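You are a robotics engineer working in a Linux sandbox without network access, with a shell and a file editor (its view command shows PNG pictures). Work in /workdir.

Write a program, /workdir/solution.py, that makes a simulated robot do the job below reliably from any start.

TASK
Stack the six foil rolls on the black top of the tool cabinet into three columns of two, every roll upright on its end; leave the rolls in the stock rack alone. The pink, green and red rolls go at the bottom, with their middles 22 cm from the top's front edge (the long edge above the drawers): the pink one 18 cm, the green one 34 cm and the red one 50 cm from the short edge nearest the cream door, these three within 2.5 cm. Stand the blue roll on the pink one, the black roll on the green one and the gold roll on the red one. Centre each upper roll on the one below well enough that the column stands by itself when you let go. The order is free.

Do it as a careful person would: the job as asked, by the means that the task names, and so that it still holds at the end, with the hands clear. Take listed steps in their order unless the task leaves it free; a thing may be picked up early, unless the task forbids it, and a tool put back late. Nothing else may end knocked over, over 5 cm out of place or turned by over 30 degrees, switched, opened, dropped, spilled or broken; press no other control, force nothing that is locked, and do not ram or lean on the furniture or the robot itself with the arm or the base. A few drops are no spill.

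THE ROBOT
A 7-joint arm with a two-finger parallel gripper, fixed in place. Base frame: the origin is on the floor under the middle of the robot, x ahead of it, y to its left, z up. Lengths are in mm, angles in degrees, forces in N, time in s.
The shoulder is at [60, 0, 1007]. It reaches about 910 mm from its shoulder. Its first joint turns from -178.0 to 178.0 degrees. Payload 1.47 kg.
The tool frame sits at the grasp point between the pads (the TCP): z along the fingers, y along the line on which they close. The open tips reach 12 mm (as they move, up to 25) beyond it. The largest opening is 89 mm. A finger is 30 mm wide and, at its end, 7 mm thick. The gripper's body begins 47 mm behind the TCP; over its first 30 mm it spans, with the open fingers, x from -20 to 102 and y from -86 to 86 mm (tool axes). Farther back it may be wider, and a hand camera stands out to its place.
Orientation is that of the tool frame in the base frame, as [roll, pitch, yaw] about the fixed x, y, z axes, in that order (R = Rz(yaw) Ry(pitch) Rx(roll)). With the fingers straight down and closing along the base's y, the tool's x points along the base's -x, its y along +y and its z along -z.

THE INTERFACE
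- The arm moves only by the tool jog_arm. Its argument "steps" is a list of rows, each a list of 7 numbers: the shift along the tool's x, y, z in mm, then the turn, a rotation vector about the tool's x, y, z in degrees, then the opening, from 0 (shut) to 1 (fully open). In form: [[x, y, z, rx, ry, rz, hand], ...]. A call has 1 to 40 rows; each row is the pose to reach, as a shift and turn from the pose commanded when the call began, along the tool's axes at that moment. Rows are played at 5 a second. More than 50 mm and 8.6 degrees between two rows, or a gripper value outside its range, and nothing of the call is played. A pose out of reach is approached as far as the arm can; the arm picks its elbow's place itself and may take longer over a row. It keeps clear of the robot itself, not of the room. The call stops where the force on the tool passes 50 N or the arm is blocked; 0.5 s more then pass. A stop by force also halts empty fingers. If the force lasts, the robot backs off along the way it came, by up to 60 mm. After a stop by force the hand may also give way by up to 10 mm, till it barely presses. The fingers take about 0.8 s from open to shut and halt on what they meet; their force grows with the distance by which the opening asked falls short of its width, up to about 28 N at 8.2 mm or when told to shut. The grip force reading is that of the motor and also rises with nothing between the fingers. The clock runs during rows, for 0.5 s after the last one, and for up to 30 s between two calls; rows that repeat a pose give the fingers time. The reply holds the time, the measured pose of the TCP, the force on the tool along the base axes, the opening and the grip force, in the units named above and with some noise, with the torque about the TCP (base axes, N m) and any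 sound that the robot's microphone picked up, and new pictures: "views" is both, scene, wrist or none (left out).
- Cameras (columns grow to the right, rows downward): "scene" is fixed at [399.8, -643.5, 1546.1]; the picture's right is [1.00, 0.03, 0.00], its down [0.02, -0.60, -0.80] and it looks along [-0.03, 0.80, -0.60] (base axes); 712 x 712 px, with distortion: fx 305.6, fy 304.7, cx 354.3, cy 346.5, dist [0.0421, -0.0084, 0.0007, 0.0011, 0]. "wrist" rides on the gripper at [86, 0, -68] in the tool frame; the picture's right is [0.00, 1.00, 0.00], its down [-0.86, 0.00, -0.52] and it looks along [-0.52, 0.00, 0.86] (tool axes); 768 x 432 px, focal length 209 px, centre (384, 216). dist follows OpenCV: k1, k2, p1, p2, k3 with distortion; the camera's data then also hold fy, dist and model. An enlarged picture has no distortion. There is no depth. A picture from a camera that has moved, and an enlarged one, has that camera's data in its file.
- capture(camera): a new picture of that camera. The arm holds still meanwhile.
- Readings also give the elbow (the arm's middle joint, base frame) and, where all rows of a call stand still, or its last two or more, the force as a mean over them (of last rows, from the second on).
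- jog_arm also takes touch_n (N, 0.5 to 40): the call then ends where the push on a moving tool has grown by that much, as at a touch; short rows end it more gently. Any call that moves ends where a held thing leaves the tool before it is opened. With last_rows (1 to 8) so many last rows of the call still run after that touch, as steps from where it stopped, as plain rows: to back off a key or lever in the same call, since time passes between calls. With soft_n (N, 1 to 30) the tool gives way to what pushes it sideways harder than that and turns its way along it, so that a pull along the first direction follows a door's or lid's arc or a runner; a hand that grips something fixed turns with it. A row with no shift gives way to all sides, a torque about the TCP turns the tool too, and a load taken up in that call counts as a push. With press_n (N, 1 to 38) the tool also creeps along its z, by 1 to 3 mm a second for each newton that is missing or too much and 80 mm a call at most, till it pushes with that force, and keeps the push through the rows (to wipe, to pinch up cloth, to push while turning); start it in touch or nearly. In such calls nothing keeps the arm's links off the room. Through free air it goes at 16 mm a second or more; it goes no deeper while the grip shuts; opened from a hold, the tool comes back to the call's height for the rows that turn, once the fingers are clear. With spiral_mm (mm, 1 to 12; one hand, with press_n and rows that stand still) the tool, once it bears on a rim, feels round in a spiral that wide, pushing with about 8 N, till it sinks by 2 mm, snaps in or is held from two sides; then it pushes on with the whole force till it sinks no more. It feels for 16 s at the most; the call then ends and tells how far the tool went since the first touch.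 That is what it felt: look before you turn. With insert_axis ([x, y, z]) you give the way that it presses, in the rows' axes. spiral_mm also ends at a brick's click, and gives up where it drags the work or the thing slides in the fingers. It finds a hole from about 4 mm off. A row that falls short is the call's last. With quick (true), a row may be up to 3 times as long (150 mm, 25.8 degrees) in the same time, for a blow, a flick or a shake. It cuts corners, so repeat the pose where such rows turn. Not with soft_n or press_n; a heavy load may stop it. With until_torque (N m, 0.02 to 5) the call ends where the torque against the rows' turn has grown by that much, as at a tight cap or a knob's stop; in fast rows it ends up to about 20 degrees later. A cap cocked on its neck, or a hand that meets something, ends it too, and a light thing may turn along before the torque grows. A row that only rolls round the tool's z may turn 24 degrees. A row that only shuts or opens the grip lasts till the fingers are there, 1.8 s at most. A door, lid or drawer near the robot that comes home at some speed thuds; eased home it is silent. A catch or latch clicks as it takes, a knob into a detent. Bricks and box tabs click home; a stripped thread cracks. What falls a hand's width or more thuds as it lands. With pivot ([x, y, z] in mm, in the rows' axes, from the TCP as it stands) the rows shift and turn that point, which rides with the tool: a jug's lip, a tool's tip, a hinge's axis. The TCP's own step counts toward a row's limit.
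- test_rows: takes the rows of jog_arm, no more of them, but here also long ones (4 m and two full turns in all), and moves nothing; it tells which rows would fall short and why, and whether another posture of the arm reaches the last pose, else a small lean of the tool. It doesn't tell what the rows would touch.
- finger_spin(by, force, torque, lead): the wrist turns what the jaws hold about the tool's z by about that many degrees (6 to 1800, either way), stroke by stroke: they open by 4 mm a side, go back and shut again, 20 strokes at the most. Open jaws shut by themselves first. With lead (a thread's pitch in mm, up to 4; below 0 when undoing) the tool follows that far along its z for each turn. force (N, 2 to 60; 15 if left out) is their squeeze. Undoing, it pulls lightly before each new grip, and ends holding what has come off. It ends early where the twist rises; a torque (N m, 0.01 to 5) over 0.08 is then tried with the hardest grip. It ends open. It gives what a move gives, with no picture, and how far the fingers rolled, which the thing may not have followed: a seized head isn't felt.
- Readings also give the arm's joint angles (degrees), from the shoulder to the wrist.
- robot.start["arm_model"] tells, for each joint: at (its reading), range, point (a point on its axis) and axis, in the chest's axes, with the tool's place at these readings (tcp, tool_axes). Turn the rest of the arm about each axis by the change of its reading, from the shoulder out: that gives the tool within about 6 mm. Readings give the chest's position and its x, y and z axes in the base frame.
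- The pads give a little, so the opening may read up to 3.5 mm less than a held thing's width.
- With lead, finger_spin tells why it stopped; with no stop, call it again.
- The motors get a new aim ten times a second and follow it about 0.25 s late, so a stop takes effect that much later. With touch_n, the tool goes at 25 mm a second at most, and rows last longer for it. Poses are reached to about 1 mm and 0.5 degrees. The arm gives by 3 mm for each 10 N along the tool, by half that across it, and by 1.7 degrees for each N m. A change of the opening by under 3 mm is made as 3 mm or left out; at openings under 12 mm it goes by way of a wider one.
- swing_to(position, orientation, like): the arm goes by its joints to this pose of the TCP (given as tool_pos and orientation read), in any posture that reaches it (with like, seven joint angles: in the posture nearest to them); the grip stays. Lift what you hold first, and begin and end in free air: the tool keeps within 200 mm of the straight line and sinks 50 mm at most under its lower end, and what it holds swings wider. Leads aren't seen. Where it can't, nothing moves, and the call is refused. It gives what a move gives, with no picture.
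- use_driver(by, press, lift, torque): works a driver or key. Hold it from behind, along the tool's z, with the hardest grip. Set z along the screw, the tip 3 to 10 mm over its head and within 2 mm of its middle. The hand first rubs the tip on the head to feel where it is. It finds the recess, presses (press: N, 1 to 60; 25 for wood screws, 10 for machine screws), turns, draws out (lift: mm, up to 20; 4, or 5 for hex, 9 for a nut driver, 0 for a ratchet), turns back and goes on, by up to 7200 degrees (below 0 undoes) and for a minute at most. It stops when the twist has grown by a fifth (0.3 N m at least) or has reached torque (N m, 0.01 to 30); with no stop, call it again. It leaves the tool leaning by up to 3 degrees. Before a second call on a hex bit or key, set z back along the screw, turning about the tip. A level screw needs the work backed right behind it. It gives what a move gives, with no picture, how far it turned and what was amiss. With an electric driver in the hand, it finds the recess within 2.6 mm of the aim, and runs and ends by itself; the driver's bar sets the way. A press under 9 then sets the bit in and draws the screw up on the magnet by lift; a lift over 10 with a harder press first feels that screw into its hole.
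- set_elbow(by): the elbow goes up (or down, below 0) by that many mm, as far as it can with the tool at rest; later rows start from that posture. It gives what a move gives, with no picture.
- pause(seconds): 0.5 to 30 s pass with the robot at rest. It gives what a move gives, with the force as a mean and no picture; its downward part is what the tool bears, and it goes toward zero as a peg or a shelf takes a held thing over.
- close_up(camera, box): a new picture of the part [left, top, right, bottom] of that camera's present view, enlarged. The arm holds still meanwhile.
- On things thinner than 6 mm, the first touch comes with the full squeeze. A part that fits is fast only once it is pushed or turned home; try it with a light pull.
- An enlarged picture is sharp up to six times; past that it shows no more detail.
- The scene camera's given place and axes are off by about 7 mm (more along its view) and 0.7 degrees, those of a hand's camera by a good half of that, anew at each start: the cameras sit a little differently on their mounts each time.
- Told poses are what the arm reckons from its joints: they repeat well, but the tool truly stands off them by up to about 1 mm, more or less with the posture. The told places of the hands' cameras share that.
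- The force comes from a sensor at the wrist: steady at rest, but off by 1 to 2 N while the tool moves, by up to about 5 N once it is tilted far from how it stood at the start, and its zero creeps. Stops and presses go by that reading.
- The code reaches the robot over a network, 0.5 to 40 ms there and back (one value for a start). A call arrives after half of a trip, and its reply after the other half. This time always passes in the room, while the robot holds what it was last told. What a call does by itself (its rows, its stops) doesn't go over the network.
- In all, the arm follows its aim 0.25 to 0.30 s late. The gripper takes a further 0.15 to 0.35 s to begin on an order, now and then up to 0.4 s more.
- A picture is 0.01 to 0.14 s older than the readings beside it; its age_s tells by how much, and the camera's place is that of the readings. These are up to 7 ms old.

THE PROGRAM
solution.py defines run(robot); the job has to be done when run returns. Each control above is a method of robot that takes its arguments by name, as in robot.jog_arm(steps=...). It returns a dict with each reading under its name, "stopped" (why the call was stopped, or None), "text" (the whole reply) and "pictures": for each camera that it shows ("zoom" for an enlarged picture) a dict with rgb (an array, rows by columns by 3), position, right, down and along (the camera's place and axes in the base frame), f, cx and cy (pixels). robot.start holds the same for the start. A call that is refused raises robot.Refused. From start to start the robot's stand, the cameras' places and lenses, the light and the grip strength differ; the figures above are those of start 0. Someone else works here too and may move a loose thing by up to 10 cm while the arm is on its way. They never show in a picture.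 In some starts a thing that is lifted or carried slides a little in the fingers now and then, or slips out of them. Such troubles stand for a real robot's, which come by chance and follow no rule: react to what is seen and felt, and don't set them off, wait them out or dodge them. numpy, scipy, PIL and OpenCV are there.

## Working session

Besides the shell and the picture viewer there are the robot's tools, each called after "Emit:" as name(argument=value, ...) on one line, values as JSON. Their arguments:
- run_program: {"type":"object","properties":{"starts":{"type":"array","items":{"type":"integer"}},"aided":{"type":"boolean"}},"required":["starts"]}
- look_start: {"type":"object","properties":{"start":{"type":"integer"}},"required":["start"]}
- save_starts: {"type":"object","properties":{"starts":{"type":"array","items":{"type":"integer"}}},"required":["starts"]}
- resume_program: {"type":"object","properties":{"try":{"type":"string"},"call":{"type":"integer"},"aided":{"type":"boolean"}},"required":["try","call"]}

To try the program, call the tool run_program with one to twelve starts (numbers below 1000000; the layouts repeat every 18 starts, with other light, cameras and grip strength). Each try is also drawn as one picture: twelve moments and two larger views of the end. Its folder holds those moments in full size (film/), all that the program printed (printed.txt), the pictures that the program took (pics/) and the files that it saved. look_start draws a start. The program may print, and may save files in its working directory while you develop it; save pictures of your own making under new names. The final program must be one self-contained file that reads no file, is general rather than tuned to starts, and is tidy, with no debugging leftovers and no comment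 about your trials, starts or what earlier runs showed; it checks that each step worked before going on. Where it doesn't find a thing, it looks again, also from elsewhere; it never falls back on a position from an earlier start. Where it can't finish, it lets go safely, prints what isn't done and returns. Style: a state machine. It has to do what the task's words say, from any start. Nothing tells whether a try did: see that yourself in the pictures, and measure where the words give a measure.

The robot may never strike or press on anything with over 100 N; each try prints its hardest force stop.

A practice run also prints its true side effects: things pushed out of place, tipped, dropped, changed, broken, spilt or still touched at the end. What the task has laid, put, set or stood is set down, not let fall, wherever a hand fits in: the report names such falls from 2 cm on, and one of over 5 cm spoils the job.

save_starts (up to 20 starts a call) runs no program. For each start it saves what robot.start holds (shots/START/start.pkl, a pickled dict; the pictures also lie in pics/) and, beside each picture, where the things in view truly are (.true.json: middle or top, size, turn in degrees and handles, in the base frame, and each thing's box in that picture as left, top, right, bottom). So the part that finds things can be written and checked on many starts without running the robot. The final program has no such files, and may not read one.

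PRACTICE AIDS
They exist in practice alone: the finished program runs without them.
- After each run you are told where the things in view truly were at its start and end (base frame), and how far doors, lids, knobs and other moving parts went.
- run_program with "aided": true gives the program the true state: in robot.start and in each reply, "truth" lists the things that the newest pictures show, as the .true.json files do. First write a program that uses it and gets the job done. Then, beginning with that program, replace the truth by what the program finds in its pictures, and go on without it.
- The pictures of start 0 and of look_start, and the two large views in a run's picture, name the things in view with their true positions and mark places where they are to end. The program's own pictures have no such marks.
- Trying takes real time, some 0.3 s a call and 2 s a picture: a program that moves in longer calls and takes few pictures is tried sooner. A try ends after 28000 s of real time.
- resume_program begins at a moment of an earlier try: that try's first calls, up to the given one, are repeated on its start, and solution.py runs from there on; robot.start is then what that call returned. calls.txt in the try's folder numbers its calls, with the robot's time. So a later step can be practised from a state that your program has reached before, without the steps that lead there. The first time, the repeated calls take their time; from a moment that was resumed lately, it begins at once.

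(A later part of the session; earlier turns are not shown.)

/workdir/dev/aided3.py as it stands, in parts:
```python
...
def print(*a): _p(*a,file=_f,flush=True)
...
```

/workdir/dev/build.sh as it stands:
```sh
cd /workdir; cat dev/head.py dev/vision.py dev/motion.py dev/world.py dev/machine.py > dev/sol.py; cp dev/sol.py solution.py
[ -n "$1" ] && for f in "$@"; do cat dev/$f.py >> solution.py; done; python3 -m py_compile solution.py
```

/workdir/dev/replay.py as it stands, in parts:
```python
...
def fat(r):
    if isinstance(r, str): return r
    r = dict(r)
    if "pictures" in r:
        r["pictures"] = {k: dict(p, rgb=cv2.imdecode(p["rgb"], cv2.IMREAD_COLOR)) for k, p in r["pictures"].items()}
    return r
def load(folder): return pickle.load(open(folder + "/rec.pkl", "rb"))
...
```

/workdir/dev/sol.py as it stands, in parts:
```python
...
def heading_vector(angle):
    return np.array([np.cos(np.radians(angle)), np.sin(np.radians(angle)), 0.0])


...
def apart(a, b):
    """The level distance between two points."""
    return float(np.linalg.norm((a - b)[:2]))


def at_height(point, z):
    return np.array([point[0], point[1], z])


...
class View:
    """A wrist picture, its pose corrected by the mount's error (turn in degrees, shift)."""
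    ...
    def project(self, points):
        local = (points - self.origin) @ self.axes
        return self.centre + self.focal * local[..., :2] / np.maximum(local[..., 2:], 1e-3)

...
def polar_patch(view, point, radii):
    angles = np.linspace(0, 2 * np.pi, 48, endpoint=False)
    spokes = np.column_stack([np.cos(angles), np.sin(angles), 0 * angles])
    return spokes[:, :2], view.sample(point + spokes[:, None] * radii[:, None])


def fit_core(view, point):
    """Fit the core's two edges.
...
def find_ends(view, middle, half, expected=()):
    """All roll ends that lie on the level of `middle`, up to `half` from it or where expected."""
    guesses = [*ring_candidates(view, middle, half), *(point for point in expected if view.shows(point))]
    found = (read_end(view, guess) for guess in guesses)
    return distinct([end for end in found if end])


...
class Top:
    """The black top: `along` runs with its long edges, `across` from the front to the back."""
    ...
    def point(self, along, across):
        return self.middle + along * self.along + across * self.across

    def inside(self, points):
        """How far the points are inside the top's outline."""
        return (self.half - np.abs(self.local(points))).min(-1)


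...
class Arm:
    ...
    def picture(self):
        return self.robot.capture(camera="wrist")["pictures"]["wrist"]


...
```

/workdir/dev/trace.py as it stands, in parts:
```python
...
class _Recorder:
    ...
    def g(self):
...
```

```bash
cd /workdir && cat dev/machine.py dev/trace.py dev/drop.py
```

```text
# ---------------------------------------------------------------- the state machine

class Job:
    """Each state does one step, checks it and returns the next state."""

    def __init__(self, robot):
        self.robot = robot
        self.arm = Arm(robot)
        self.mount = np.zeros(6)
        self.group = {}
        self.scene = None
        self.move = None
        self.surveyed = False
        self.plans = 0

    def run(self):
        state, troubles = self.find_rolls, 0
        while state:
            try:
                state = state()
            except (Trouble, self.robot.Refused) as trouble:
                troubles += 1
                print(f"Trouble in {state.__name__}: {trouble}")
                if troubles > MAX_TROUBLES:
                    return self.give_up("too many steps have failed")
                state = self.recover
            except Stuck as reason:
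                return self.give_up(reason)

    # -- states

    def find_rolls(self):
        """Look down and around until a group of differently coloured rolls shows."""
        arm = self.arm
        arm.untwist()
        ahead, self.group = arm.bearing(arm.pose.point), {}
        for turn in (0, 40, 0, -40, -80, 0, 80):
            bearing = np.clip(ahead + turn, -110, 110)
            arm.move(Pose(arm.shoulder + 380 * heading_vector(bearing) + 300 * UP, aim(bearing)))
            arm.settle_elbow()
            self.group = max(self.group, find_group(self.view()), key=len)
            if len(self.group) >= 4:
                break
        if len(self.group) < 3:
            raise Stuck("the rolls were not found")
        return self.measure

    def measure(self):
        """See the group from several sides: that gives the camera's error, the top and the door's side."""
        arm = self.arm
        middle = np.mean(list(self.group.values()), axis=0)
        bearing, distance = arm.bearing(middle), apart(middle, arm.shoulder)
        pictures = [self.robot.start["pictures"]["wrist"]]
        for swing, short, height, turn, tilt in ((0, 140, 250, 0, 35), (-18, 110, 190, 40, 50), (0, 60, 180, 0, 12),
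                                                 (18, 110, 190, -40, 50), (0, 90, 170, 0, 58), (0, 100, 270, 0, 35)):
            point = arm.shoulder + np.clip(distance - short, 330, 480) * heading_vector(bearing + swing)
            arm.move(arm.pulled_in(Pose(at_height(point, middle[2] + height), aim(bearing + turn, tilt))))
            pictures.append(arm.picture())

        sightings = [(picture, end) for picture in pictures
                     for end in find_ends(View(picture, np.zeros(6)), middle, 450)]
        places, records, radii = {}, [], {}
        for name in COLOURS:
            own = [(picture, end) for picture, end in sightings if end.colour == name]
            agreeing = max(([(picture, end) for picture, end in own if apart(end.point, seed.point) < 35]
                            for _, seed in own), key=len, default=[])
            if len(agreeing) >= 3:
                places[name] = np.mean([end.point for _, end in agreeing], axis=0)
                radii[name] = np.median([end.radius for _, end in agreeing])
                records += [(picture, name, end.pixel) for picture, end in agreeing]
        if len(places) < 3:
            raise Trouble("too few rolls were seen from several sides")
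        self.mount, places, error = calibrate(records, places)
        if error > 0.6:
            raise Trouble("the views do not agree")

        z = np.median([place[2] for place in places.values()]) - ROLL_LENGTH
        feet = {name: at_height(place, z) for name, place in places.items()}
        views = [View(picture, self.mount) for picture in pictures]
        top = self.measure_top(views, list(feet.values()))
        rolls = {name: Roll(foot + UP * ROLL_LENGTH / 2, UP, radii[name])
                 for name, foot in feet.items() if top.inside(foot) > 10}
        self.scene = Scene(arm, top, self.door_side(views, top), rolls)
        return self.survey

    def survey(self):
        """Account for every roll: upright, under another one, or lying."""
        arm, scene = self.arm, self.scene
        self.rise()
        seen, looks = set(), []

        def missing():
            covered = {name for name in scene.rolls if scene.load_on(name) in seen}
            return [name for name in COLOURS if name not in seen | covered]

        for along, across in ((0, -190), (170, -150), (-170, -150), (0, -40)):
            arm.move(self.overview(along, across))
            if not looks:
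                arm.settle_elbow()
            looks.append((self.view(), arm.pose))
            seen |= scene.note(looks[-1][0])
            if not missing():
                break
        lost = missing()
        for name in lost:
            scene.rolls.pop(name, None)
        for name in sorted(lost, key=lambda n: n == "black"):
            found = scene.note_lying(looks, name)
            print(f"The {name} roll " + ("lies on its side." if found else "is not to be seen."))
        self.surveyed = True
        return self.plan

    def plan(self):
        """Choose the next move; the job ends only on a fresh look at everything."""
        scene = self.scene
        self.plans += 1
        if self.plans > MAX_PLANS:
            raise Stuck("the moves do not bring the job to an end")
        for name, goal, bearer in scene.wanted_moves():
            if scene.rolls[name].upright:
                self.move = scene.plan_move(name, goal, bearer)
                if self.move:
                    return self.approach
            elif scene.tries["lying " + name] < MAX_LOOKS:
                self.move = Move(name, None, None, None)
                return self.approach_lying
        if not self.surveyed:
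            return self.survey
        if scene.undone():
            raise Stuck("no move is left that the arm can make")
        print("Done: the three columns stand, and the hand is clear.")
        return None

    def approach(self):
        """Come down over the roll, looking twice; plan anew if anything has been moved."""
        arm, scene, move = self.arm, self.scene, self.move
        self.surveyed = False
        self.rise()
        before = scene.places()
        for stage in (0, 1):
            arm.move(scene.way_down(self.grasp_pose())[stage])
            seen = scene.note(self.view())
            if scene.changed_from(before):
                return self.plan
        if move.name not in seen:
            raise Trouble(f"the {move.name} roll is not where it was")
        return self.grasp

    def grasp(self):
        """Go down round the roll, see that it is between the fingers, and shut them."""
        arm, scene, move = self.arm, self.scene, self.move
        pose = self.grasp_pose()
        arm.move(pose.raised(50))
        if arm.feel(pose, 25, 3.5) and arm.pose.gap(pose)[0] > 5:
            raise Trouble(f"the hand touched something on its way down to the {move.name} roll")
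        view = self.view()
        scene.note(view, held=move.name)
        hold = self.see_hold(view)
        if hold is None or np.linalg.norm((arm.pose.turn.apply(hold.end - move.hold.end))[:2]) > 5:
            raise Trouble(f"the {move.name} roll is not between the fingers")
        self.shut(move.hold.radius)
        move.hold = self.see_hold(self.view()) or move.hold
        arm.move(arm.pose.raised(LIFT), CARRY_SPEED)
        return self.carry

    def carry(self):
        """Bring the roll over its goal, watching how it sits in the fingers and where the others are."""
        arm, scene, move = self.arm, self.scene, self.move
        route = None
        for _ in range(14):
            before = scene.places()
            seen = self.watch()
            if move.bearer:
                if not scene.placed(move.bearer):
                    raise Trouble(f"the {move.bearer} roll has been moved")
                move.goal = scene.rolls[move.bearer].end
            foot = arm.pose.place(move.hold.roll.foot)
            if route is None or scene.changed_from(before):
                route = scene.plan_route(move.name, move.hold, foot, arm.heading, move.goal, move.bearer)
                if route is None:
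                    raise Trouble(f"there is no free way for the {move.name} roll")
            if not route:
                return self.set_down
            if move.hold.depth < 10 and apart(foot, move.goal) > 90:
                raise Trouble(f"the {move.name} roll has slid too far to be carried on")
            station, move.heading = route.pop(0)
            if not route:
                if move.bearer and move.bearer not in seen and apart(foot, move.goal) > 50:
                    raise Trouble(f"the {move.bearer} roll is not to be seen")
                station = move.goal + LIFT * UP
            arm.move(move.hold.pose(station, move.heading), CARRY_SPEED)
        raise Trouble(f"the {move.name} roll did not arrive")

    def set_down(self):
        """Lower the roll until it bears, let go, and look at how it stands."""
        arm, scene, move = self.arm, self.scene, self.move
        self.lower_and_release()
        scene.stand(move.name, move.goal)
        scene.tries[move.name] += 1
        scene.setbacks = 0
        arm.move(scene.way_down(arm.pose)[1], CARRY_SPEED)
        if move.path:
            self.rise()
            self.face_out()
            return self.survey
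        if move.name not in scene.note(self.view()):
            raise Trouble(f"the {move.name} roll does not stand where it was put")
        return self.plan

    def approach_lying(self):
        """Look at a lying roll from right above; then stand it up, or first make room for that."""
        arm, scene, name = self.arm, self.scene, self.move.name
        scene.tries["lying " + name] += 1
        self.surveyed = False
        self.rise()
        for _ in range(2):
            middle = scene.rolls[name].middle
            bearing = arm.bearing(middle)
            arm.move(scene.overhead(Pose(middle - 70 * heading_vector(bearing), aim(bearing))))
            view = self.view()
            if name in scene.note(view):
                return self.plan
            if not scene.note_lying([(view, arm.pose)], name):
                raise Trouble(f"the {name} roll does not lie where it was seen")
            if apart(scene.rolls[name].middle, middle) < 15:
                break
        self.move = scene.plan_standing_up(name)
        if self.move is None:
            scene.tries["lying " + name] += MAX_LOOKS // 2
            return self.plan
        return self.stand_up if self.move.path else self.approach

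    def stand_up(self):
        """Take the lying roll and turn it upright over a free spot."""
        arm, move = self.arm, self.move
        overhead, near, grasp = self.scene.way_down(move.path[0])
        arm.move(overhead)
        arm.move(near)
        if arm.feel(grasp, 25, 3.5) and arm.pose.gap(grasp)[0] > 5:
            raise Trouble(f"the hand touched something on its way down to the {move.name} roll")
        self.shut(move.hold.radius)
        for pose in move.path[1:]:
            arm.move(pose, CARRY_SPEED)
            if not arm.holding:
                raise Trouble(f"the {move.name} roll has slipped out")
        return self.set_down

    def recover(self):
        """Put down what is held, get the hand clear, and look at everything again."""
        if self.scene is None:
            return self.find_rolls
        self.scene.setbacks += 1
        self.put_down()
        self.rise()
        self.face_out()
        return self.survey

    def give_up(self, reason):
        """Let go safely and tell what is left."""
        for step in (self.put_down, self.rise) if self.scene else ():
            try:
                step()
            except (Trouble, self.robot.Refused) as trouble:
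                print(f"Trouble while stopping: {trouble}")
        left = self.scene.undone() if self.scene else ["no roll has been moved"]
        print(f"Stopped, since {reason}. Not done: {'; '.join(left) or 'the last look'}.")

    # -- steps that the states share

    def view(self):
        return View(self.arm.picture(), self.mount)

    def overview(self, along, across):
        point = self.scene.top.point(along, across) + 390 * UP
        return self.arm.pulled_in(Pose(point, aim(self.arm.bearing(point))))

    def measure_top(self, views, feet):
        """The top's outline, once two views agree on it; takes more views where needed."""
        arm, tops = self.arm, []
        middle = np.mean(feet, axis=0)
        bearing = arm.bearing(middle)

        def all_views():
            yield from (views[1], views[-1])
            for swing, reach in product((0, -15, 15), (350, 430, 500)):
                point = at_height(arm.shoulder + reach * heading_vector(bearing + swing), middle[2] + 420)
                arm.move(arm.pulled_in(Pose(point, aim(bearing))))
                yield self.view()

        for view in all_views():
            top = find_top(view, feet, arm.shoulder)
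            if top is None or top.half[0] < 270 or top.half[1] < 140:
                continue
            for other in tops:
                if (apart(top.middle, other.middle) < 8 and np.abs(top.half - other.half).max() < 6
                        and top.along @ other.along > 0.9997):
                    return Top((top.middle + other.middle) / 2, unit(top.along + other.along),
                               unit(top.across + other.across), (top.half + other.half) / 2)
            tops.append(top)
        raise Stuck("the outline of the cabinet's top was not found")

    def door_side(self, views, top):
        """+1 if the cream door is beyond the end to which `top.along` points, else -1."""
        arm = self.arm
        cream = sum(cream_on_sides(view, top) for view in views)
        for turn in (-60, 60, None):
            if cream.max() > 150 and cream.max() > 3 * cream.min():
                return 1 if cream.argmax() else -1
            if turn is not None:
                point = arm.pose.point
                arm.move(arm.pulled_in(Pose(point, aim(arm.bearing(point) + turn, 60))))
                cream = cream + cream_on_sides(self.view(), top)
        raise Stuck("the cream door was not found")

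    def rise(self):
        """Take the empty hand straight up, and on above all rolls."""
        arm = self.arm
        clear = self.scene.overhead(arm.pose)
        if clear.point[2] > arm.pose.point[2] + 3:
            lifts = np.arange(clear.point[2] - arm.pose.point[2], 0, -15)
            arm.move(arm.pose.raised(next((by for by in lifts if arm.reaches(arm.pose.raised(by))), 0)))
            arm.move(clear)

    def face_out(self):
        """From any turn of the hand back to the usual one, high over the top."""
        arm = self.arm
        if arm.pose.gap(Pose(arm.pose.point, aim(arm.bearing(arm.pose.point))))[1] > 80:
            high = self.overview(0, -190)
            arm.move(arm.pulled_in(Pose(at_height(arm.pose.point, high.point[2] - 40), arm.pose.turn)))
            arm.move(Pose(high.point - 40 * UP, arm.pose.toward(high, 0.5).turn))

    def grasp_pose(self):
        return self.move.hold.pose(self.scene.rolls[self.move.name].foot, self.move.heading)

    def shut(self, radius):
        self.arm.grip(0.0)
        if abs(self.arm.width - 2 * radius) > 10:
            self.arm.grip(1.0)
            raise Trouble(f"the fingers did not close on the {self.move.name} roll")

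    def see_hold(self, view):
        """How the roll sits between the fingers, from the size and shape of its core in the picture."""
        pose, hold = self.arm.pose, self.move.hold
        expected = pose.place(hold.end)
        for sunk in (0, 12, 26, 42):
            for end in find_ends(view, expected - sunk * UP, 36, [expected - sunk * UP]):
                if apart(end.point, expected) < 25:
                    point = view.on_level(end.pixel, end.height)
                    end = read_end(view, point) or end
                    point = view.on_level(end.pixel, end.height)
                    slant = np.arctan2((view.origin - point) @ heading_vector(self.arm.heading),
                                       view.origin[2] - point[2])
                    lean = np.degrees(np.arccos(min(np.cos(slant) * end.stretch, 1.0)) - slant)
                    tilt = np.degrees(np.arccos(-pose.turn.apply(UP)[2]))
                    slid = expected[2] - point[2] > 2.0
                    plumb = tilt - lean if slid and slant > 0.25 and abs(lean) > 1.5 else hold.tilt
                    return Hold(plumb, pose.turn.inv().apply(point - pose.point), hold.radius)
        return None

    def watch(self):
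        """While carrying: check the hold and take in the other rolls; gives the names of those seen."""
        move, view = self.move, self.view()
        hold = self.see_hold(view) if self.arm.holding else None
        if hold is None:
            raise Trouble(f"the {move.name} roll is not seen in the fingers")
        move.hold = hold
        return self.scene.note(view, held=move.name)

    def lower_and_release(self):
        """Lower the held roll on to its goal by touch, and open only when it stands there."""
        arm, move = self.arm, self.move
        landing = move.hold.pose(move.goal, move.heading)
        arm.move(landing.raised(min(14.0, arm.pose.point[2] - landing.point[2])), CARRY_SPEED / 2)
        for _ in range(4):
            touched = arm.feel(landing.raised(-14 if move.path else -9), 8, 2.5)
            if not arm.holding:
                raise Trouble(f"the {move.name} roll has slipped out")
            if not touched:
                break
            if not move.path:
                move.hold = self.see_hold(self.view()) or move.hold
            if arm.pose.place(move.hold.roll.foot)[2] < move.goal[2] + (14 if move.path else 5):
                arm.grip(1.0)
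                if arm.width < 2 * move.hold.radius + 8:
                    raise Trouble("the fingers did not open")
                return
        raise Trouble(f"the {move.name} roll did not come to stand")

    def put_down(self):
        """Stand a held roll on the nearest free place of the top; else just open the hand."""
        arm, scene, move = self.arm, self.scene, self.move
        if not arm.holding:
            self.rise()
            arm.grip(1.0)
            return
        if abs(arm.pose.turn.apply(move.hold.axis)[2]) > 0.95:
            foot = arm.pose.place(move.hold.roll.foot)
            below = [at_height(foot, scene.z)] if scene.top.inside(foot) > 45 else []
            for spot in below + scene.spots(foot, move.name)[:12]:
                route = not move.path and scene.plan_route(move.name, move.hold, foot, arm.heading, spot, None)
                if route:
                    for station in route:
                        arm.move(move.hold.pose(*station), CARRY_SPEED)
                    break
        foot = arm.pose.place(move.hold.roll.surface())[:, 2].min()
        for _ in range(3):
            if arm.feel(arm.pose.raised(scene.z - foot - 20), 20, 2.5):
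                break
            foot = scene.z
        arm.grip(1.0)
        scene.stand(move.name, at_height(arm.pose.place(move.hold.roll.foot), scene.z))


def run(robot):
    Job(robot).run()


import time as _t, pickle as _pk, copy as _cp
_log = open("trace.txt", "w")
_rec = []
_truth = {}
def _say(*a):
    with np.printoptions(precision=1, suppress=True, linewidth=250, legacy="1.25"):
        print(*a, file=_log, flush=True)
def _slim(r):
    r = dict(r)
    if "pictures" in r:
        r["pictures"] = {k: dict(p, rgb=cv2.imencode(".png", p["rgb"])[1]) for k, p in r["pictures"].items()}
    return r
class _Recorder:
    def __init__(self, robot):
        self._r = robot; self.start = robot.start; self.Refused = robot.Refused
        _rec.append(("start", {}, _slim(robot.start)))
    def __getattr__(self, name):
        def call(**k):
            try:
                r = getattr(self._r, name)(**k)
            except self.Refused as e:
                _rec.append((name, k, str(e))); raise
            _rec.append((name, k, _slim(r)))
            for t in r.get("truth") or []:
                if "foil roll" in t.get("name", "") and "centre" in t and t["name"].split()[0] in COLOURS and len(t["name"].split()) == 3:
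                    _truth[t["name"].split()[0]] = np.array(t["centre"])
            if r.get("stopped") and "as was asked" not in str(r["stopped"]): _say("   stopped", r["stopped"])
            if r.get("sound"): _say("   sound", r["sound"])
            return r
        return call
_note = Scene.note
def _note2(self, view, *a, **k):
    before = {n: r.middle for n, r in self.rolls.items()}
    seen = _note(self, view, *a, **k)
    for n, r in self.rolls.items():
        if n not in before or np.linalg.norm(r.middle - before[n]) > 5:
            _say("     note#%d" % (len(_rec) - 1), n, before.get(n), "->", r.middle, "true", _truth.get(n))
    return seen
Scene.note = _note2
def _wrap(name):
    f = getattr(Job, name)
    def g(self):
        t = _t.process_time()
        try:
            return f(self)
        except Exception as e:
            _say("  !!", repr(e)); raise
        finally:
            m = self.move
            _say("#%d" % len(_rec), name, self.arm.reading["clock"], "cpu %.1f" % (_t.process_time() - t), self.arm.pose.point, "w", self.arm.width,
                 *((m.name, "tilt %.1f depth %.1f" % (m.hold.tilt, m.hold.depth), m.hold.end, "h %.0f" % (self.arm.heading - self.arm.bearing(self.arm.pose.point)), m.goal) if m and m.hold and name != "survey" else ()))
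            if self.scene and name in ("survey", "measure"):
                _say("   ", self.mount, self.scene.top.middle, self.scene.top.half, {k: (r.middle, r.radius) if r.upright else (r.middle, r.axis) for k, r in self.scene.rolls.items()})
    g.__name__ = name
    setattr(Job, name, g)
for _n in "find_rolls measure survey plan approach grasp carry set_down approach_lying stand_up recover".split():
    _wrap(_n)
def run(robot):
    try:
        Job(_Recorder(robot)).run()
    finally:
        _pk.dump(_rec, open("rec.pkl", "wb"))


# practice only: the roll is let go in mid-carry, as if it had slipped out
_rng = np.random.default_rng(int(_t.time() * 1000) % 2**31)
_plan = {"roll": _rng.choice(COLOURS if _rng.random() < .3 else ["blue", "black", "gold"]), "leg": None, "done": False}
_carry = Job.carry
def _carry2(self):
    if self.move.name != _plan["roll"] or _plan["done"]:
        return _carry(self)
    arm, move0 = self.arm, self.arm.move
    upper = self.move.bearer is not None
    n = [0]
    def move(goal, speed=FREE_SPEED):
        n[0] += 1
        high = goal.point[2] > self.scene.z + 200
        if not _plan["done"] and (not upper or high and _rng.random() < .6 or apart(goal.point, self.move.goal) < 30):
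            _plan["done"] = True
            here = arm.pose; share = _rng.uniform(.3, .9)
            rows = arm.rows([here.toward(goal, share * (k + 1) / 8) for k in range(8)])
            for r in rows[5:]: r[6] = min(1.0, (arm.width + 12) / 89)
            arm.jog(rows + [rows[-1]] * 2)
            arm.grip(0.0)
            _say("hook: dropped", self.move.name, arm.pose.point, arm.width)
            raise Trouble("the roll has left the tool")
        move0(goal, speed)
    arm.move = move
    try:
        return _carry(self)
    finally:
        arm.move = move0
_carry2.__name__ = "carry"
Job.carry = _carry2
```

```bash
cd /workdir && cat dev/show.py dev/replay.py dev/summ.py; ls runs | tail -30; sed -n '/hook/,$p' runs/012_start128/trace.txt | cut -c1-330 | head -50
```

```text
import sys; sys.path.insert(0,'/workdir/dev')
from replay import *
from PIL import Image
ims=[]
for a in sys.argv[1:]:
    d,ks=a.split(':'); rec=load('/workdir/runs/'+d)
    for k in ks.split(','):
        k=int(k)
        while rec[k][0]!='capture': k+=1
        im=fat(rec[k][2])['pictures']['wrist']['rgb'].copy(); cv2.putText(im,f'{d[-3:]} #{k}',(5,20),0,.6,(255,0,0),2); ims.append(im)
ims+=[ims[0]*0]*(len(ims)%2)
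Image.fromarray(np.vstack([np.hstack(ims[i:i+2]) for i in range(0,len(ims),2)])).save('/tmp/m.png')
"""Offline replay of a recorded try."""
import pickle, cv2, numpy as np
class End(BaseException): pass
def fat(r):
    if isinstance(r, str): return r
    r = dict(r)
    if "pictures" in r:
        r["pictures"] = {k: dict(p, rgb=cv2.imdecode(p["rgb"], cv2.IMREAD_COLOR)) for k, p in r["pictures"].items()}
    return r
def load(folder): return pickle.load(open(folder + "/rec.pkl", "rb"))
class Replay:
    class Refused(Exception): pass
    def __init__(self, folder, until=None):
        self.rec = load(folder); self.start = fat(self.rec[0][2]); self.k = 1; self.until = until or len(self.rec)
    def __getattr__(self, name):
        def call(**k):
            if self.k >= self.until: raise End()
            n, kk, r = self.rec[self.k]
            if n != name: print("replay diverges at", self.k, n, name); raise End()
            self.k += 1
            if isinstance(r, str): raise self.Refused(r)
            return fat(r)
        return call
"""One line per try: errors against the true goals (aided tries), and the unusual lines of the trace."""
import sys, glob, re, numpy as np
sys.path.insert(0,'/workdir/dev'); from replay import load
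for d in sorted(glob.glob(f'/workdir/runs/{sys.argv[1]}_start*')):
    lines=[l.rstrip()[:170] for l in open(d+'/trace.txt') if re.search(r'note#|!!|stopped|sound|hook',l) or (re.search(r'carry|set_down|grasp',l) and 'tilt 35.0' not in l and 'tilt 47.0' not in l)]
    print(d.split('/')[-1],*lines,sep='\n  ')
007_start17
008_start100
009_start101
009_start102
009_start103
010_start104
010_start105
010_start106
010_start107
010_start108
010_start109
010_start110
010_start111
010_start112
010_start113
010_start114
010_start115
011_start120
011_start121
011_start122
011_start123
011_start124
012_start123
012_start125
012_start126
012_start127
012_start128
012_start129
012_start130
012_start131
hook: dropped gold [ 255.7  651.5 1180.1] 0.0
  !! Trouble('the roll has left the tool')
#149 carry 202.1 cpu 0.3 [ 255.7  651.5 1180.1] w 0.0 gold tilt 35.0 depth 29.1 [ 16.1   0.3 -24.3] h -20 [ 357.2  581.2 1086.2]
#152 recover 206.8 cpu 0.0 [ 247.1  622.7 1271. ] w 88.9 gold tilt 35.0 depth 29.1 [ 16.1   0.3 -24.3] h -20 [ 357.2  581.2 1086.2]
     note#153 red [ 357.2  581.2 1023.7] -> [ 383.7  557.1 1023.7] true [ 382.  557. 1022.]
#160 survey 219.2 cpu 3.9 [ 433.1  427.7 1351.6] w 88.9
    [ 0.1 -0.2 -0.   0.3  0.1 -4.1] [474.1 471.5 961.2] [334.9 221.1] {'pink': (array([ 584. ,  354.6, 1023.7]), 34.5), 'blue': (array([ 584.4,  354.6, 1148.7]), 28.0), 'green': (array([ 470.3,  468.1, 1023.7]), 31.0), 'black': (array([ 468.9,  467.6, 1148.7]), 25.5), 'red': (array([ 383.5,  557.4, 1023.7]), 31.5), 'gold': (arra
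#160 plan 219.2 cpu 0.0 [ 433.1  427.7 1351.6] w 88.9
#162 approach_lying 224.1 cpu 1.0 [ 299.6  607.8 1271.6] w 88.9 black tilt 35.0 depth 32.2 [ 18.5   0.  -26.4] h -0 [465.3 349.7 961.2]
#166 approach 229.1 cpu 0.8 [ 468.4  467.4 1254. ] w 88.9 black tilt 35.0 depth 32.2 [ 18.5   0.  -26.4] h 20 [465.3 349.7 961.2]
#172 grasp 237.3 cpu 0.5 [ 469.5  468.3 1209.1] w 50.4 black tilt 35.0 depth 30.8 [ 16.6   0.6 -26. ] h 20 [465.3 349.7 961.2]
#178 carry 243.2 cpu 1.7 [ 465.   351.5 1085.7] w 50.4 black tilt 35.0 depth 30.5 [ 16.4   0.6 -25.8] h 20 [465.3 349.7 961.2]
#184 set_down 252.1 cpu 0.3 [ 466.2  350.7 1129.8] w 88.9 black tilt 35.0 depth 30.9 [ 16.8   0.4 -26. ] h 20 [465.3 349.7 961.2]
#184 plan 252.1 cpu 0.0 [ 466.2  350.7 1129.8] w 88.9
#187 approach_lying 257.2 cpu 0.9 [ 303.1  615.  1272.3] w 88.9 red tilt 35.0 depth 28.0 [ 16.1   0.  -22.9] h -0 [298.  465.3 961.2]
#191 approach 262.6 cpu 0.5 [ 383.6  557.1 1133.3] w 88.9 red tilt 35.0 depth 28.0 [ 16.1   0.  -22.9] h -20 [298.  465.3 961.2]
#197 grasp 270.7 cpu 0.3 [ 384.   556.4 1087.7] w 60.9 red tilt 35.0 depth 27.0 [ 14.6   0.4 -22.7] h -20 [298.  465.3 961.2]
#201 carry 273.6 cpu 0.9 [ 297.8  466.3 1088.8] w 60.9 red tilt 35.0 depth 26.7 [ 14.5   0.7 -22.5] h -0 [298.  465.3 961.2]
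#207 set_down 282.4 cpu 0.4 [ 298.3  466.7 1133.6] w 88.9 red tilt 35.0 depth 26.8 [ 14.3   0.7 -22.7] h 0 [298.  465.3 961.2]
#207 plan 282.4 cpu 0.0 [ 298.3  466.7 1133.6] w 88.9
     note#210 pink [ 584.   354.6 1023.7] -> [ 298.5  467.  1023.7] true [ 583.  354. 1022.]
#212 approach_lying 287.9 cpu 1.1 [ 304.1  614.6 1270.8] w 88.9 gold tilt -65.0 depth 30.0 [-32.9  -3.6  -0.4] h -0 [239.4 576.3 961.2]
#222 stand_up 316.7 cpu 0.1 [ 226.   571.3 1086.1] w 50.4 gold tilt -65.0 depth 30.0 [-32.9  -3.6  -0.4] h 144 [239.4 576.3 961.2]
#229 set_down 331.6 cpu 0.0 [ 339.2  337.1 1312.4] w 88.9 gold tilt -65.0 depth 30.0 [-32.9  -3.6  -0.4] h 84 [239.4 576.3 961.2]
#238 survey 346.5 cpu 7.7 [ 433.6  429.3 1350.4] w 88.9
    [ 0.1 -0.2 -0.   0.3  0.1 -4.1] [474.1 471.5 961.2] [334.9 221.1] {'green': (array([ 470.6,  468.2, 1023.7]), 31.0), 'black': (array([ 466.1,  351.3, 1023.7]), 25.5), 'red': (array([ 298.7,  466.8, 1023.7]), 31.5), 'pink': (array([577. , 358.5, 995.7]), array([ 0.9, -0.5,  0. ])), 'blue': (array([723.6, 363.8, 989.2]), array
#238 plan 346.5 cpu 0.0 [ 433.6  429.3 1350.4] w 88.9
#241 approach_lying 355.4 cpu 1.2 [ 215.1  512.5 1216.3] w 88.9 gold tilt -45.0 depth 25.8 [-21.1   0.  -15.4] h -0 [469.4 241.  961.2]
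#251 stand_up 389.8 cpu 0.1 [ 468.9  236.7 1089.8] w 50.4 gold tilt -45.0 depth 25.8 [-21.1   0.  -15.4] h 240 [469.4 241.  961.2]
#258 set_down 405.3 cpu 0.0 [ 339.7  337.3 1311.7] w 88.9 gold tilt -45.0 depth 25.8 [-21.1   0.  -15.4] h -70 [469.4 241.  961.2]
#266 survey 418.3 cpu 5.3 [ 433.8  427.3 1350.6] w 88.9
    [ 0.1 -0.2 -0.   0.3  0.1 -4.1] [474.1 471.5 961.2] [334.9 221.1] {'green': (array([ 470.2,  468.1, 1023.7]), 31.0), 'black': (array([ 465.8,  351.1, 1023.7]), 25.5), 'red': (array([ 298.2,  466.6, 1023.7]), 31.5), 'gold': (array([ 470.4,  244.8, 1023.7]), 26.5), 'pink': (array([576. , 357.2, 995.7]), array([ 0.9, -0.4,  0. 
#266 plan 418.3 cpu 0.0 [ 433.8  427.3 1350.6] w 88.9
  !! Trouble('the pink roll does not lie where it was seen')
#268 approach_lying 424.6 cpu 0.9 [ 517.6  317.7 1215.7] w 88.9
#269 recover 426.5 cpu 0.0 [ 517.5  317.9 1215.9] w 88.9
#277 survey 438.1 cpu 5.3 [ 432.7  427.7 1351.3] w 88.9
    [ 0.1 -0.2 -0.   0.3  0.1 -4.1] [474.1 471.5 961.2] [334.9 221.1] {'green': (array([ 470.4,  468.3, 1023.7]), 31.0), 'black': (array([ 466. ,  351.2, 1023.7]), 25.5), 'red': (array([ 298.5,  466.8, 1023.7]), 31.5), 'gold': (array([ 470.4,  244.9, 1023.7]), 26.5), 'pink': (array([575.4, 357.8, 995.7]), array([ 0.9, -0.4,  0. 
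#277 plan 438.1 cpu 0.0 [ 432.7  427.7 1351.3] w 88.9
  !! Trouble('the pink roll does not lie where it was seen')
#279 approach_lying 444.6 cpu 1.0 [ 517.7  316.8 1216.4] w 88.9
#280 recover 446.5 cpu 0.0 [ 517.6  317.  1216.7] w 88.9
#288 survey 458.2 cpu 5.3 [ 434.   428.8 1350.5] w 88.9
    [ 0.1 -0.2 -0.   0.3  0.1 -4.1] [474.1 471.5 961.2] [334.9 221.1] {'green': (array([ 470.5,  468. , 1023.7]), 31.0), 'black': (array([ 466. ,  351. , 1023.7]), 25.5), 'red': (array([ 298.6,  466.5, 1023.7]), 31.5), 'gold': (array([ 470.3,  244.6, 1023.7]), 26.5), 'pink': (array([576.5, 359.1, 995.7]), array([ 0.9, -0.5,  0. 
#288 plan 458.2 cpu 0.0 [ 434.   428.8 1350.5] w 88.9
  !! Trouble('the pink roll does not lie where it was seen')
#290 approach_lying 464.6 cpu 0.9 [ 518.5  318.9 1215.7] w 88.9
#291 recover 466.5 cpu 0.0 [ 518.5  319.  1215.7] w 88.9
#299 survey 478.5 cpu 6.0 [ 433.   428.3 1351.2] w 88.9
    [ 0.1 -0.2 -0.   0.3  0.1 -4.1] [474.1 471.5 961.2] [334.9 221.1] {'green': (array([ 470.3,  468.2, 1023.7]), 31.0), 'black': (array([ 465.9,  351.3, 1023.7]), 25.5), 'red': (array([ 298.3,  466.7, 1023.7]), 31.5), 'gold': (array([ 470.3,  244.9, 1023.7]), 26.5), 'pink': (array([575.3, 358.5, 995.7]), array([ 0.9, -0.5,  0. 
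```

```bash
cd /workdir && sed -n '/hook/,$p' runs/012_start129/trace.txt | cut -c1-330 | head -30
```

```text
hook: dropped blue [ 721.9  113.5 1188.6] 0.0
  !! Trouble('the roll has left the tool')
#131 carry 175.9 cpu 0.3 [ 721.9  113.5 1188.6] w 0.0 blue tilt 35.0 depth 29.6 [ 16.8  -0.7 -24.3] h 30 [ 655.1  214.2 1085.8]
#134 recover 180.9 cpu 0.0 [ 683.1  106.8 1270.9] w 88.8 blue tilt 35.0 depth 29.6 [ 16.8  -0.7 -24.3] h 30 [ 655.1  214.2 1085.8]
     note#141 black [ 541.5  327.6 1148.3] -> [ 456.7  411.3 1023.3] true [ 542.  327. 1147.]
#142 survey 193.2 cpu 5.2 [ 516.8  301.9 1349.7] w 88.8
    [-0.1  0.1 -0.3  0.2 -1.   4.7] [544.6 330.  960.8] [334.3 220.6] {'pink': (array([ 655.7,  213.8, 1023.3]), 35.5), 'black': (array([ 456.7,  411.3, 1023.3]), 25.25), 'red': (array([ 427.8,  441. , 1023.3]), 30.0), 'gold': (array([ 325.7,  509.9, 1023.3]), 27.0), 'green': (array([537.8, 364.2, 991.8]), array([ 0.2, -1. ,  0.
#142 plan 193.2 cpu 0.0 [ 516.8  301.9 1349.7] w 88.8
  !! Trouble('the green roll does not lie where it was seen')
#144 approach_lying 198.9 cpu 1.0 [ 481.4  321.7 1216. ] w 88.8
#145 recover 200.9 cpu 0.0 [ 481.5  321.7 1216. ] w 88.8
#153 survey 212.7 cpu 5.8 [ 516.3  300.5 1349.8] w 88.8
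    [-0.1  0.1 -0.3  0.2 -1.   4.7] [544.6 330.  960.8] [334.3 220.6] {'pink': (array([ 655.8,  213.7, 1023.3]), 35.5), 'black': (array([ 457.3,  411.3, 1023.3]), 25.25), 'red': (array([ 427.9,  441. , 1023.3]), 30.0), 'gold': (array([ 325.4,  510. , 1023.3]), 27.0), 'green': (array([538.5, 364.9, 991.8]), array([ 0.2, -1. ,  0.
#153 plan 212.7 cpu 0.0 [ 516.3  300.5 1349.8] w 88.8
  !! Trouble('the green roll does not lie where it was seen')
#155 approach_lying 219.0 cpu 0.9 [ 482.4  322.5 1216.1] w 88.8
#156 recover 220.9 cpu 0.0 [ 482.6  322.4 1216.2] w 88.8
#164 survey 232.7 cpu 5.6 [ 516.6  300.5 1350.8] w 88.8
    [-0.1  0.1 -0.3  0.2 -1.   4.7] [544.6 330.  960.8] [334.3 220.6] {'pink': (array([ 655.6,  213.8, 1023.3]), 35.5), 'black': (array([ 455.6,  410.7, 1023.3]), 25.25), 'red': (array([ 427.9,  441. , 1023.3]), 30.0), 'gold': (array([ 325.5,  510.2, 1023.3]), 27.0), 'green': (array([538.3, 364.9, 991.8]), array([ 0.2, -1. ,  0.
#164 plan 232.7 cpu 0.0 [ 516.6  300.5 1350.8] w 88.8
  !! Trouble('the green roll does not lie where it was seen')
#166 approach_lying 238.8 cpu 1.0 [ 482.6  322.3 1215.6] w 88.8
#167 recover 240.8 cpu 0.0 [ 482.8  322.3 1215.5] w 88.8
#175 survey 252.8 cpu 5.4 [ 516.9  301.7 1349.8] w 88.8
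    [-0.1  0.1 -0.3  0.2 -1.   4.7] [544.6 330.  960.8] [334.3 220.6] {'pink': (array([ 655.6,  213.7, 1023.3]), 35.5), 'black': (array([ 456.6,  411.3, 1023.3]), 25.25), 'red': (array([ 427.6,  441. , 1023.3]), 30.0), 'gold': (array([ 325.7,  510.1, 1023.3]), 27.0), 'green': (array([538.3, 363.9, 991.8]), array([ 0.2, -1. ,  0.
#175 plan 252.8 cpu 0.0 [ 516.9  301.7 1349.8] w 88.8
  !! Trouble('the green roll does not lie where it was seen')
#177 approach_lying 258.7 cpu 0.8 [ 482.   322.2 1215.8] w 88.8
#178 recover 260.5 cpu 0.0 [ 482.1  322.1 1215.7] w 88.8
#186 survey 272.3 cpu 7.1 [ 516.6  301.2 1349.9] w 88.8
```

```bash
cd /workdir && python3 dev/show.py 012_start128:209,210,230,236 012_start129:135,141
```

```text
(no output)
```

View /tmp/m.png

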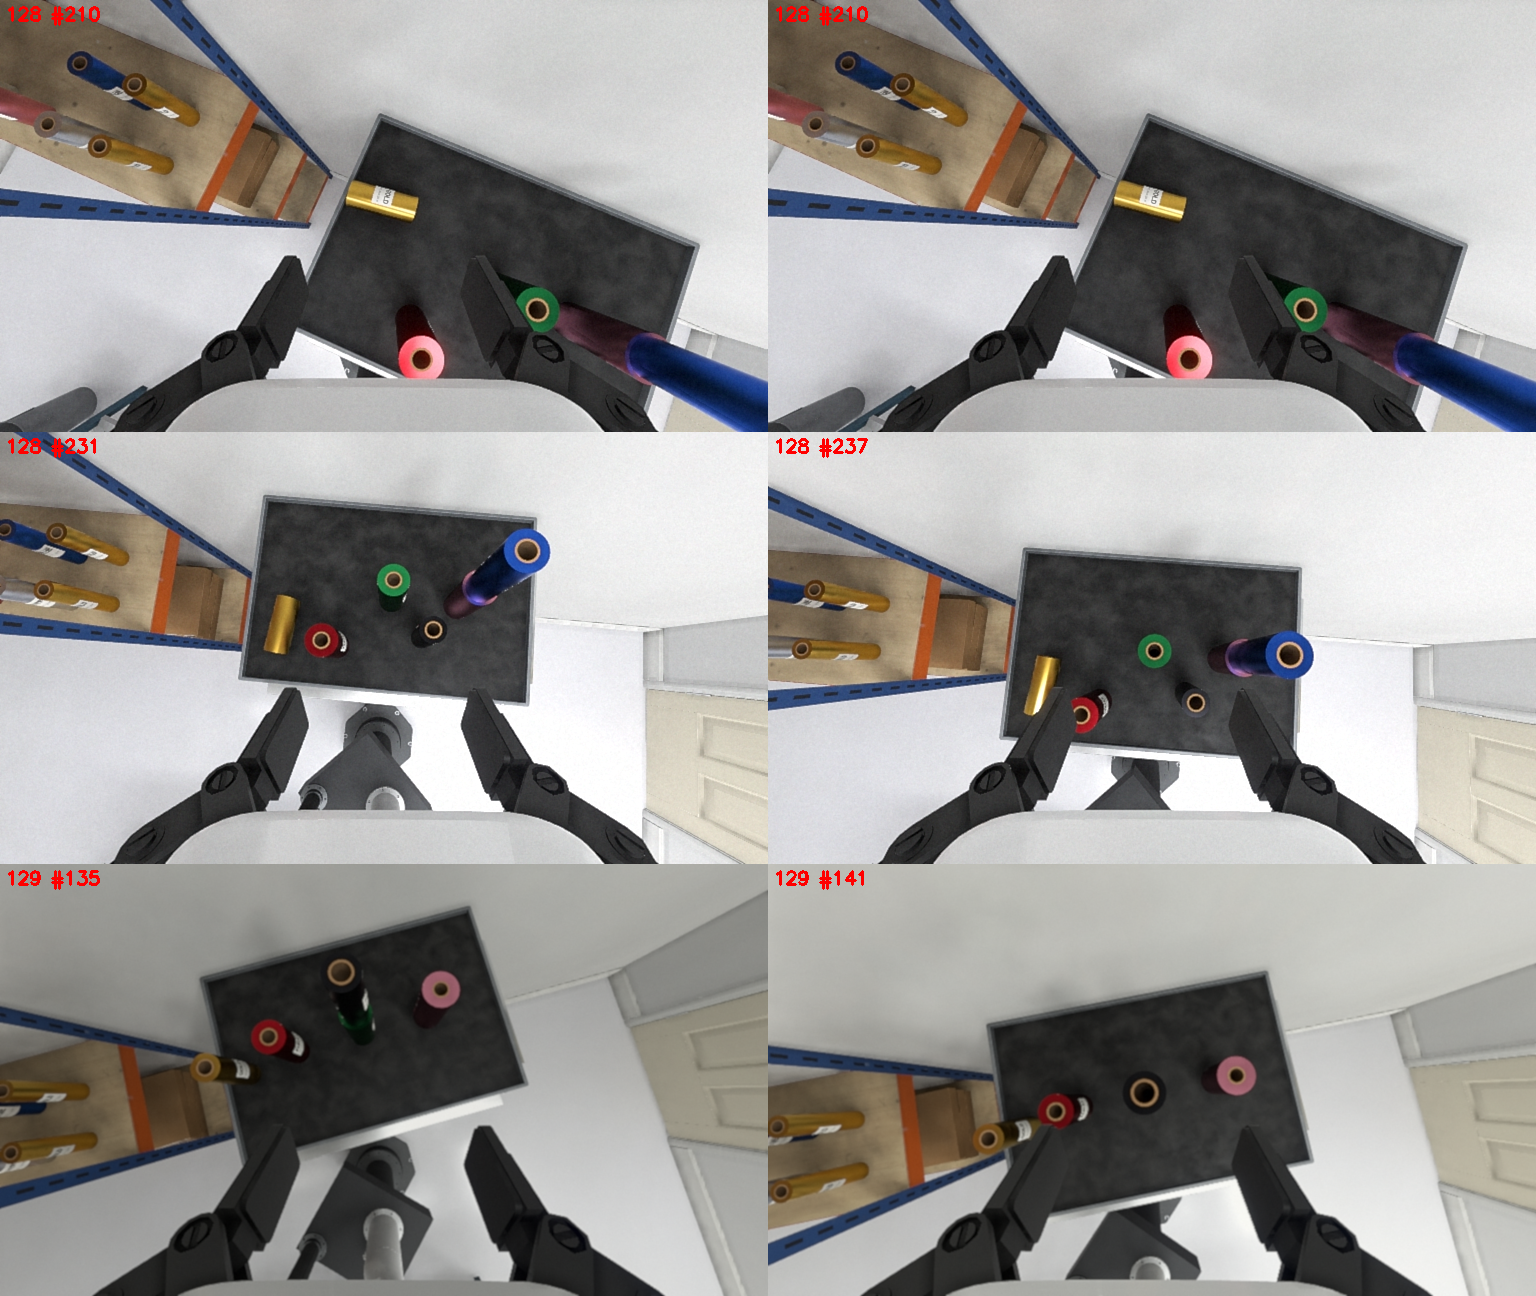

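```bash
cd /workdir && nproc && free -g | head -2 && cat > dev/dataset.py <<'EOF'
"""All sightings in the recorded pictures, labelled by the truth."""
import sys, glob, re, pickle, os
os.environ['OMP_NUM_THREADS']='1'; os.environ['OPENBLAS_NUM_THREADS']='1'
sys.path.insert(0,'/workdir/dev')
from replay import *
import sol as S
cv2.setNumThreads(1)
from multiprocessing import Pool
def calib(d):
    for l in open(d+'/trace.txt'):
        m=re.match(r'\s+\[([^\]]*)\] \[([^\]]*)\] \[([^\]]*)\] \{',l)
        if m: return [np.array(g.split(),float) for g in m.groups()]
def truths(r):
    return {t['name'].split()[0]:t for t in r.get('truth') or [] if 'foil roll' in t.get('name','') and 'centre' in t and t['name'].split()[0] in S.COLOURS and len(t['name'].split())==3}
def one(d):
    rec=load(d); mount,middle,half=calib(d); out=[]; known={}
    top=S.Top(middle,S.heading_vector(-45),S.heading_vector(45),half)
    for k,(n,a,r) in enumerate(rec):
        if isinstance(r,str): continue
        known.update({n:np.array(t['centre']) for n,t in truths(r).items()})
        if n!='capture' or k>260: continue
        view=S.View(fat(r)['pictures']['wrist'],mount)
        for lv in (1,2):
            z=middle[2]+125*lv
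            if view.origin[2]-z<=45: continue
            h=min(1.6*(view.origin[2]-z),half[0]+60); mid=middle if h>300 else view.origin
            exp=[S.at_height(c,z) for c in known.values() if abs(c[2]+62.5-z)<5]
            for e in S.find_ends(view,S.at_height(mid,z),max(h,60),exp):
                if top.inside(e.point)<10: continue
                true=min(known,key=lambda n:np.linalg.norm(view.project(known[n]+62.5*S.UP)-e.pixel))
                px=np.linalg.norm(view.project(known[true]+62.5*S.UP)-e.pixel)
                dist=np.linalg.norm(known[true]+62.5*S.UP-e.point)
                _,scale,_,_=S.fit_core(view,e.point.copy())
                radii=np.arange(0,40,.5); _,patch=S.polar_patch(view,e.point,radii*scale)
                out.append(dict(run=d.split('/')[-1],k=k,lv=lv,colour=e.colour,true=true,px=px,dist=dist,q=e.quality,scale=scale,stretch=e.stretch,
                    slant=S.apart(e.point,view.origin)/(view.origin[2]-z),range=np.linalg.norm(e.point-view.origin),point=e.point,pixel=e.pixel,patch=patch.astype(np.float16),
                    gain=np.median(view.rgb/np.maximum(view.picture['rgb'],1),axis=(0,1)),dz=known[true][2]+62.5-z))
    return out
if __name__=='__main__':
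    ds=[d for p in sys.argv[1:] for d in sorted(glob.glob(f'/workdir/runs/{p}_start*'))]
    with Pool(os.cpu_count()) as p: out=sum(p.map(one,ds,1),[])
    pickle.dump(out,open('/tmp/ds.pkl','wb')); print(len(out))
EOF
sh dev/build.sh; time python3 dev/dataset.py 009 010 011 012
```

```text
2
               total        used        free      shared  buff/cache   available
Mem:               3           0           3           0           0           3
6006
real	7m10.957s
user	13m35.776s
sys	0m12.694s
```

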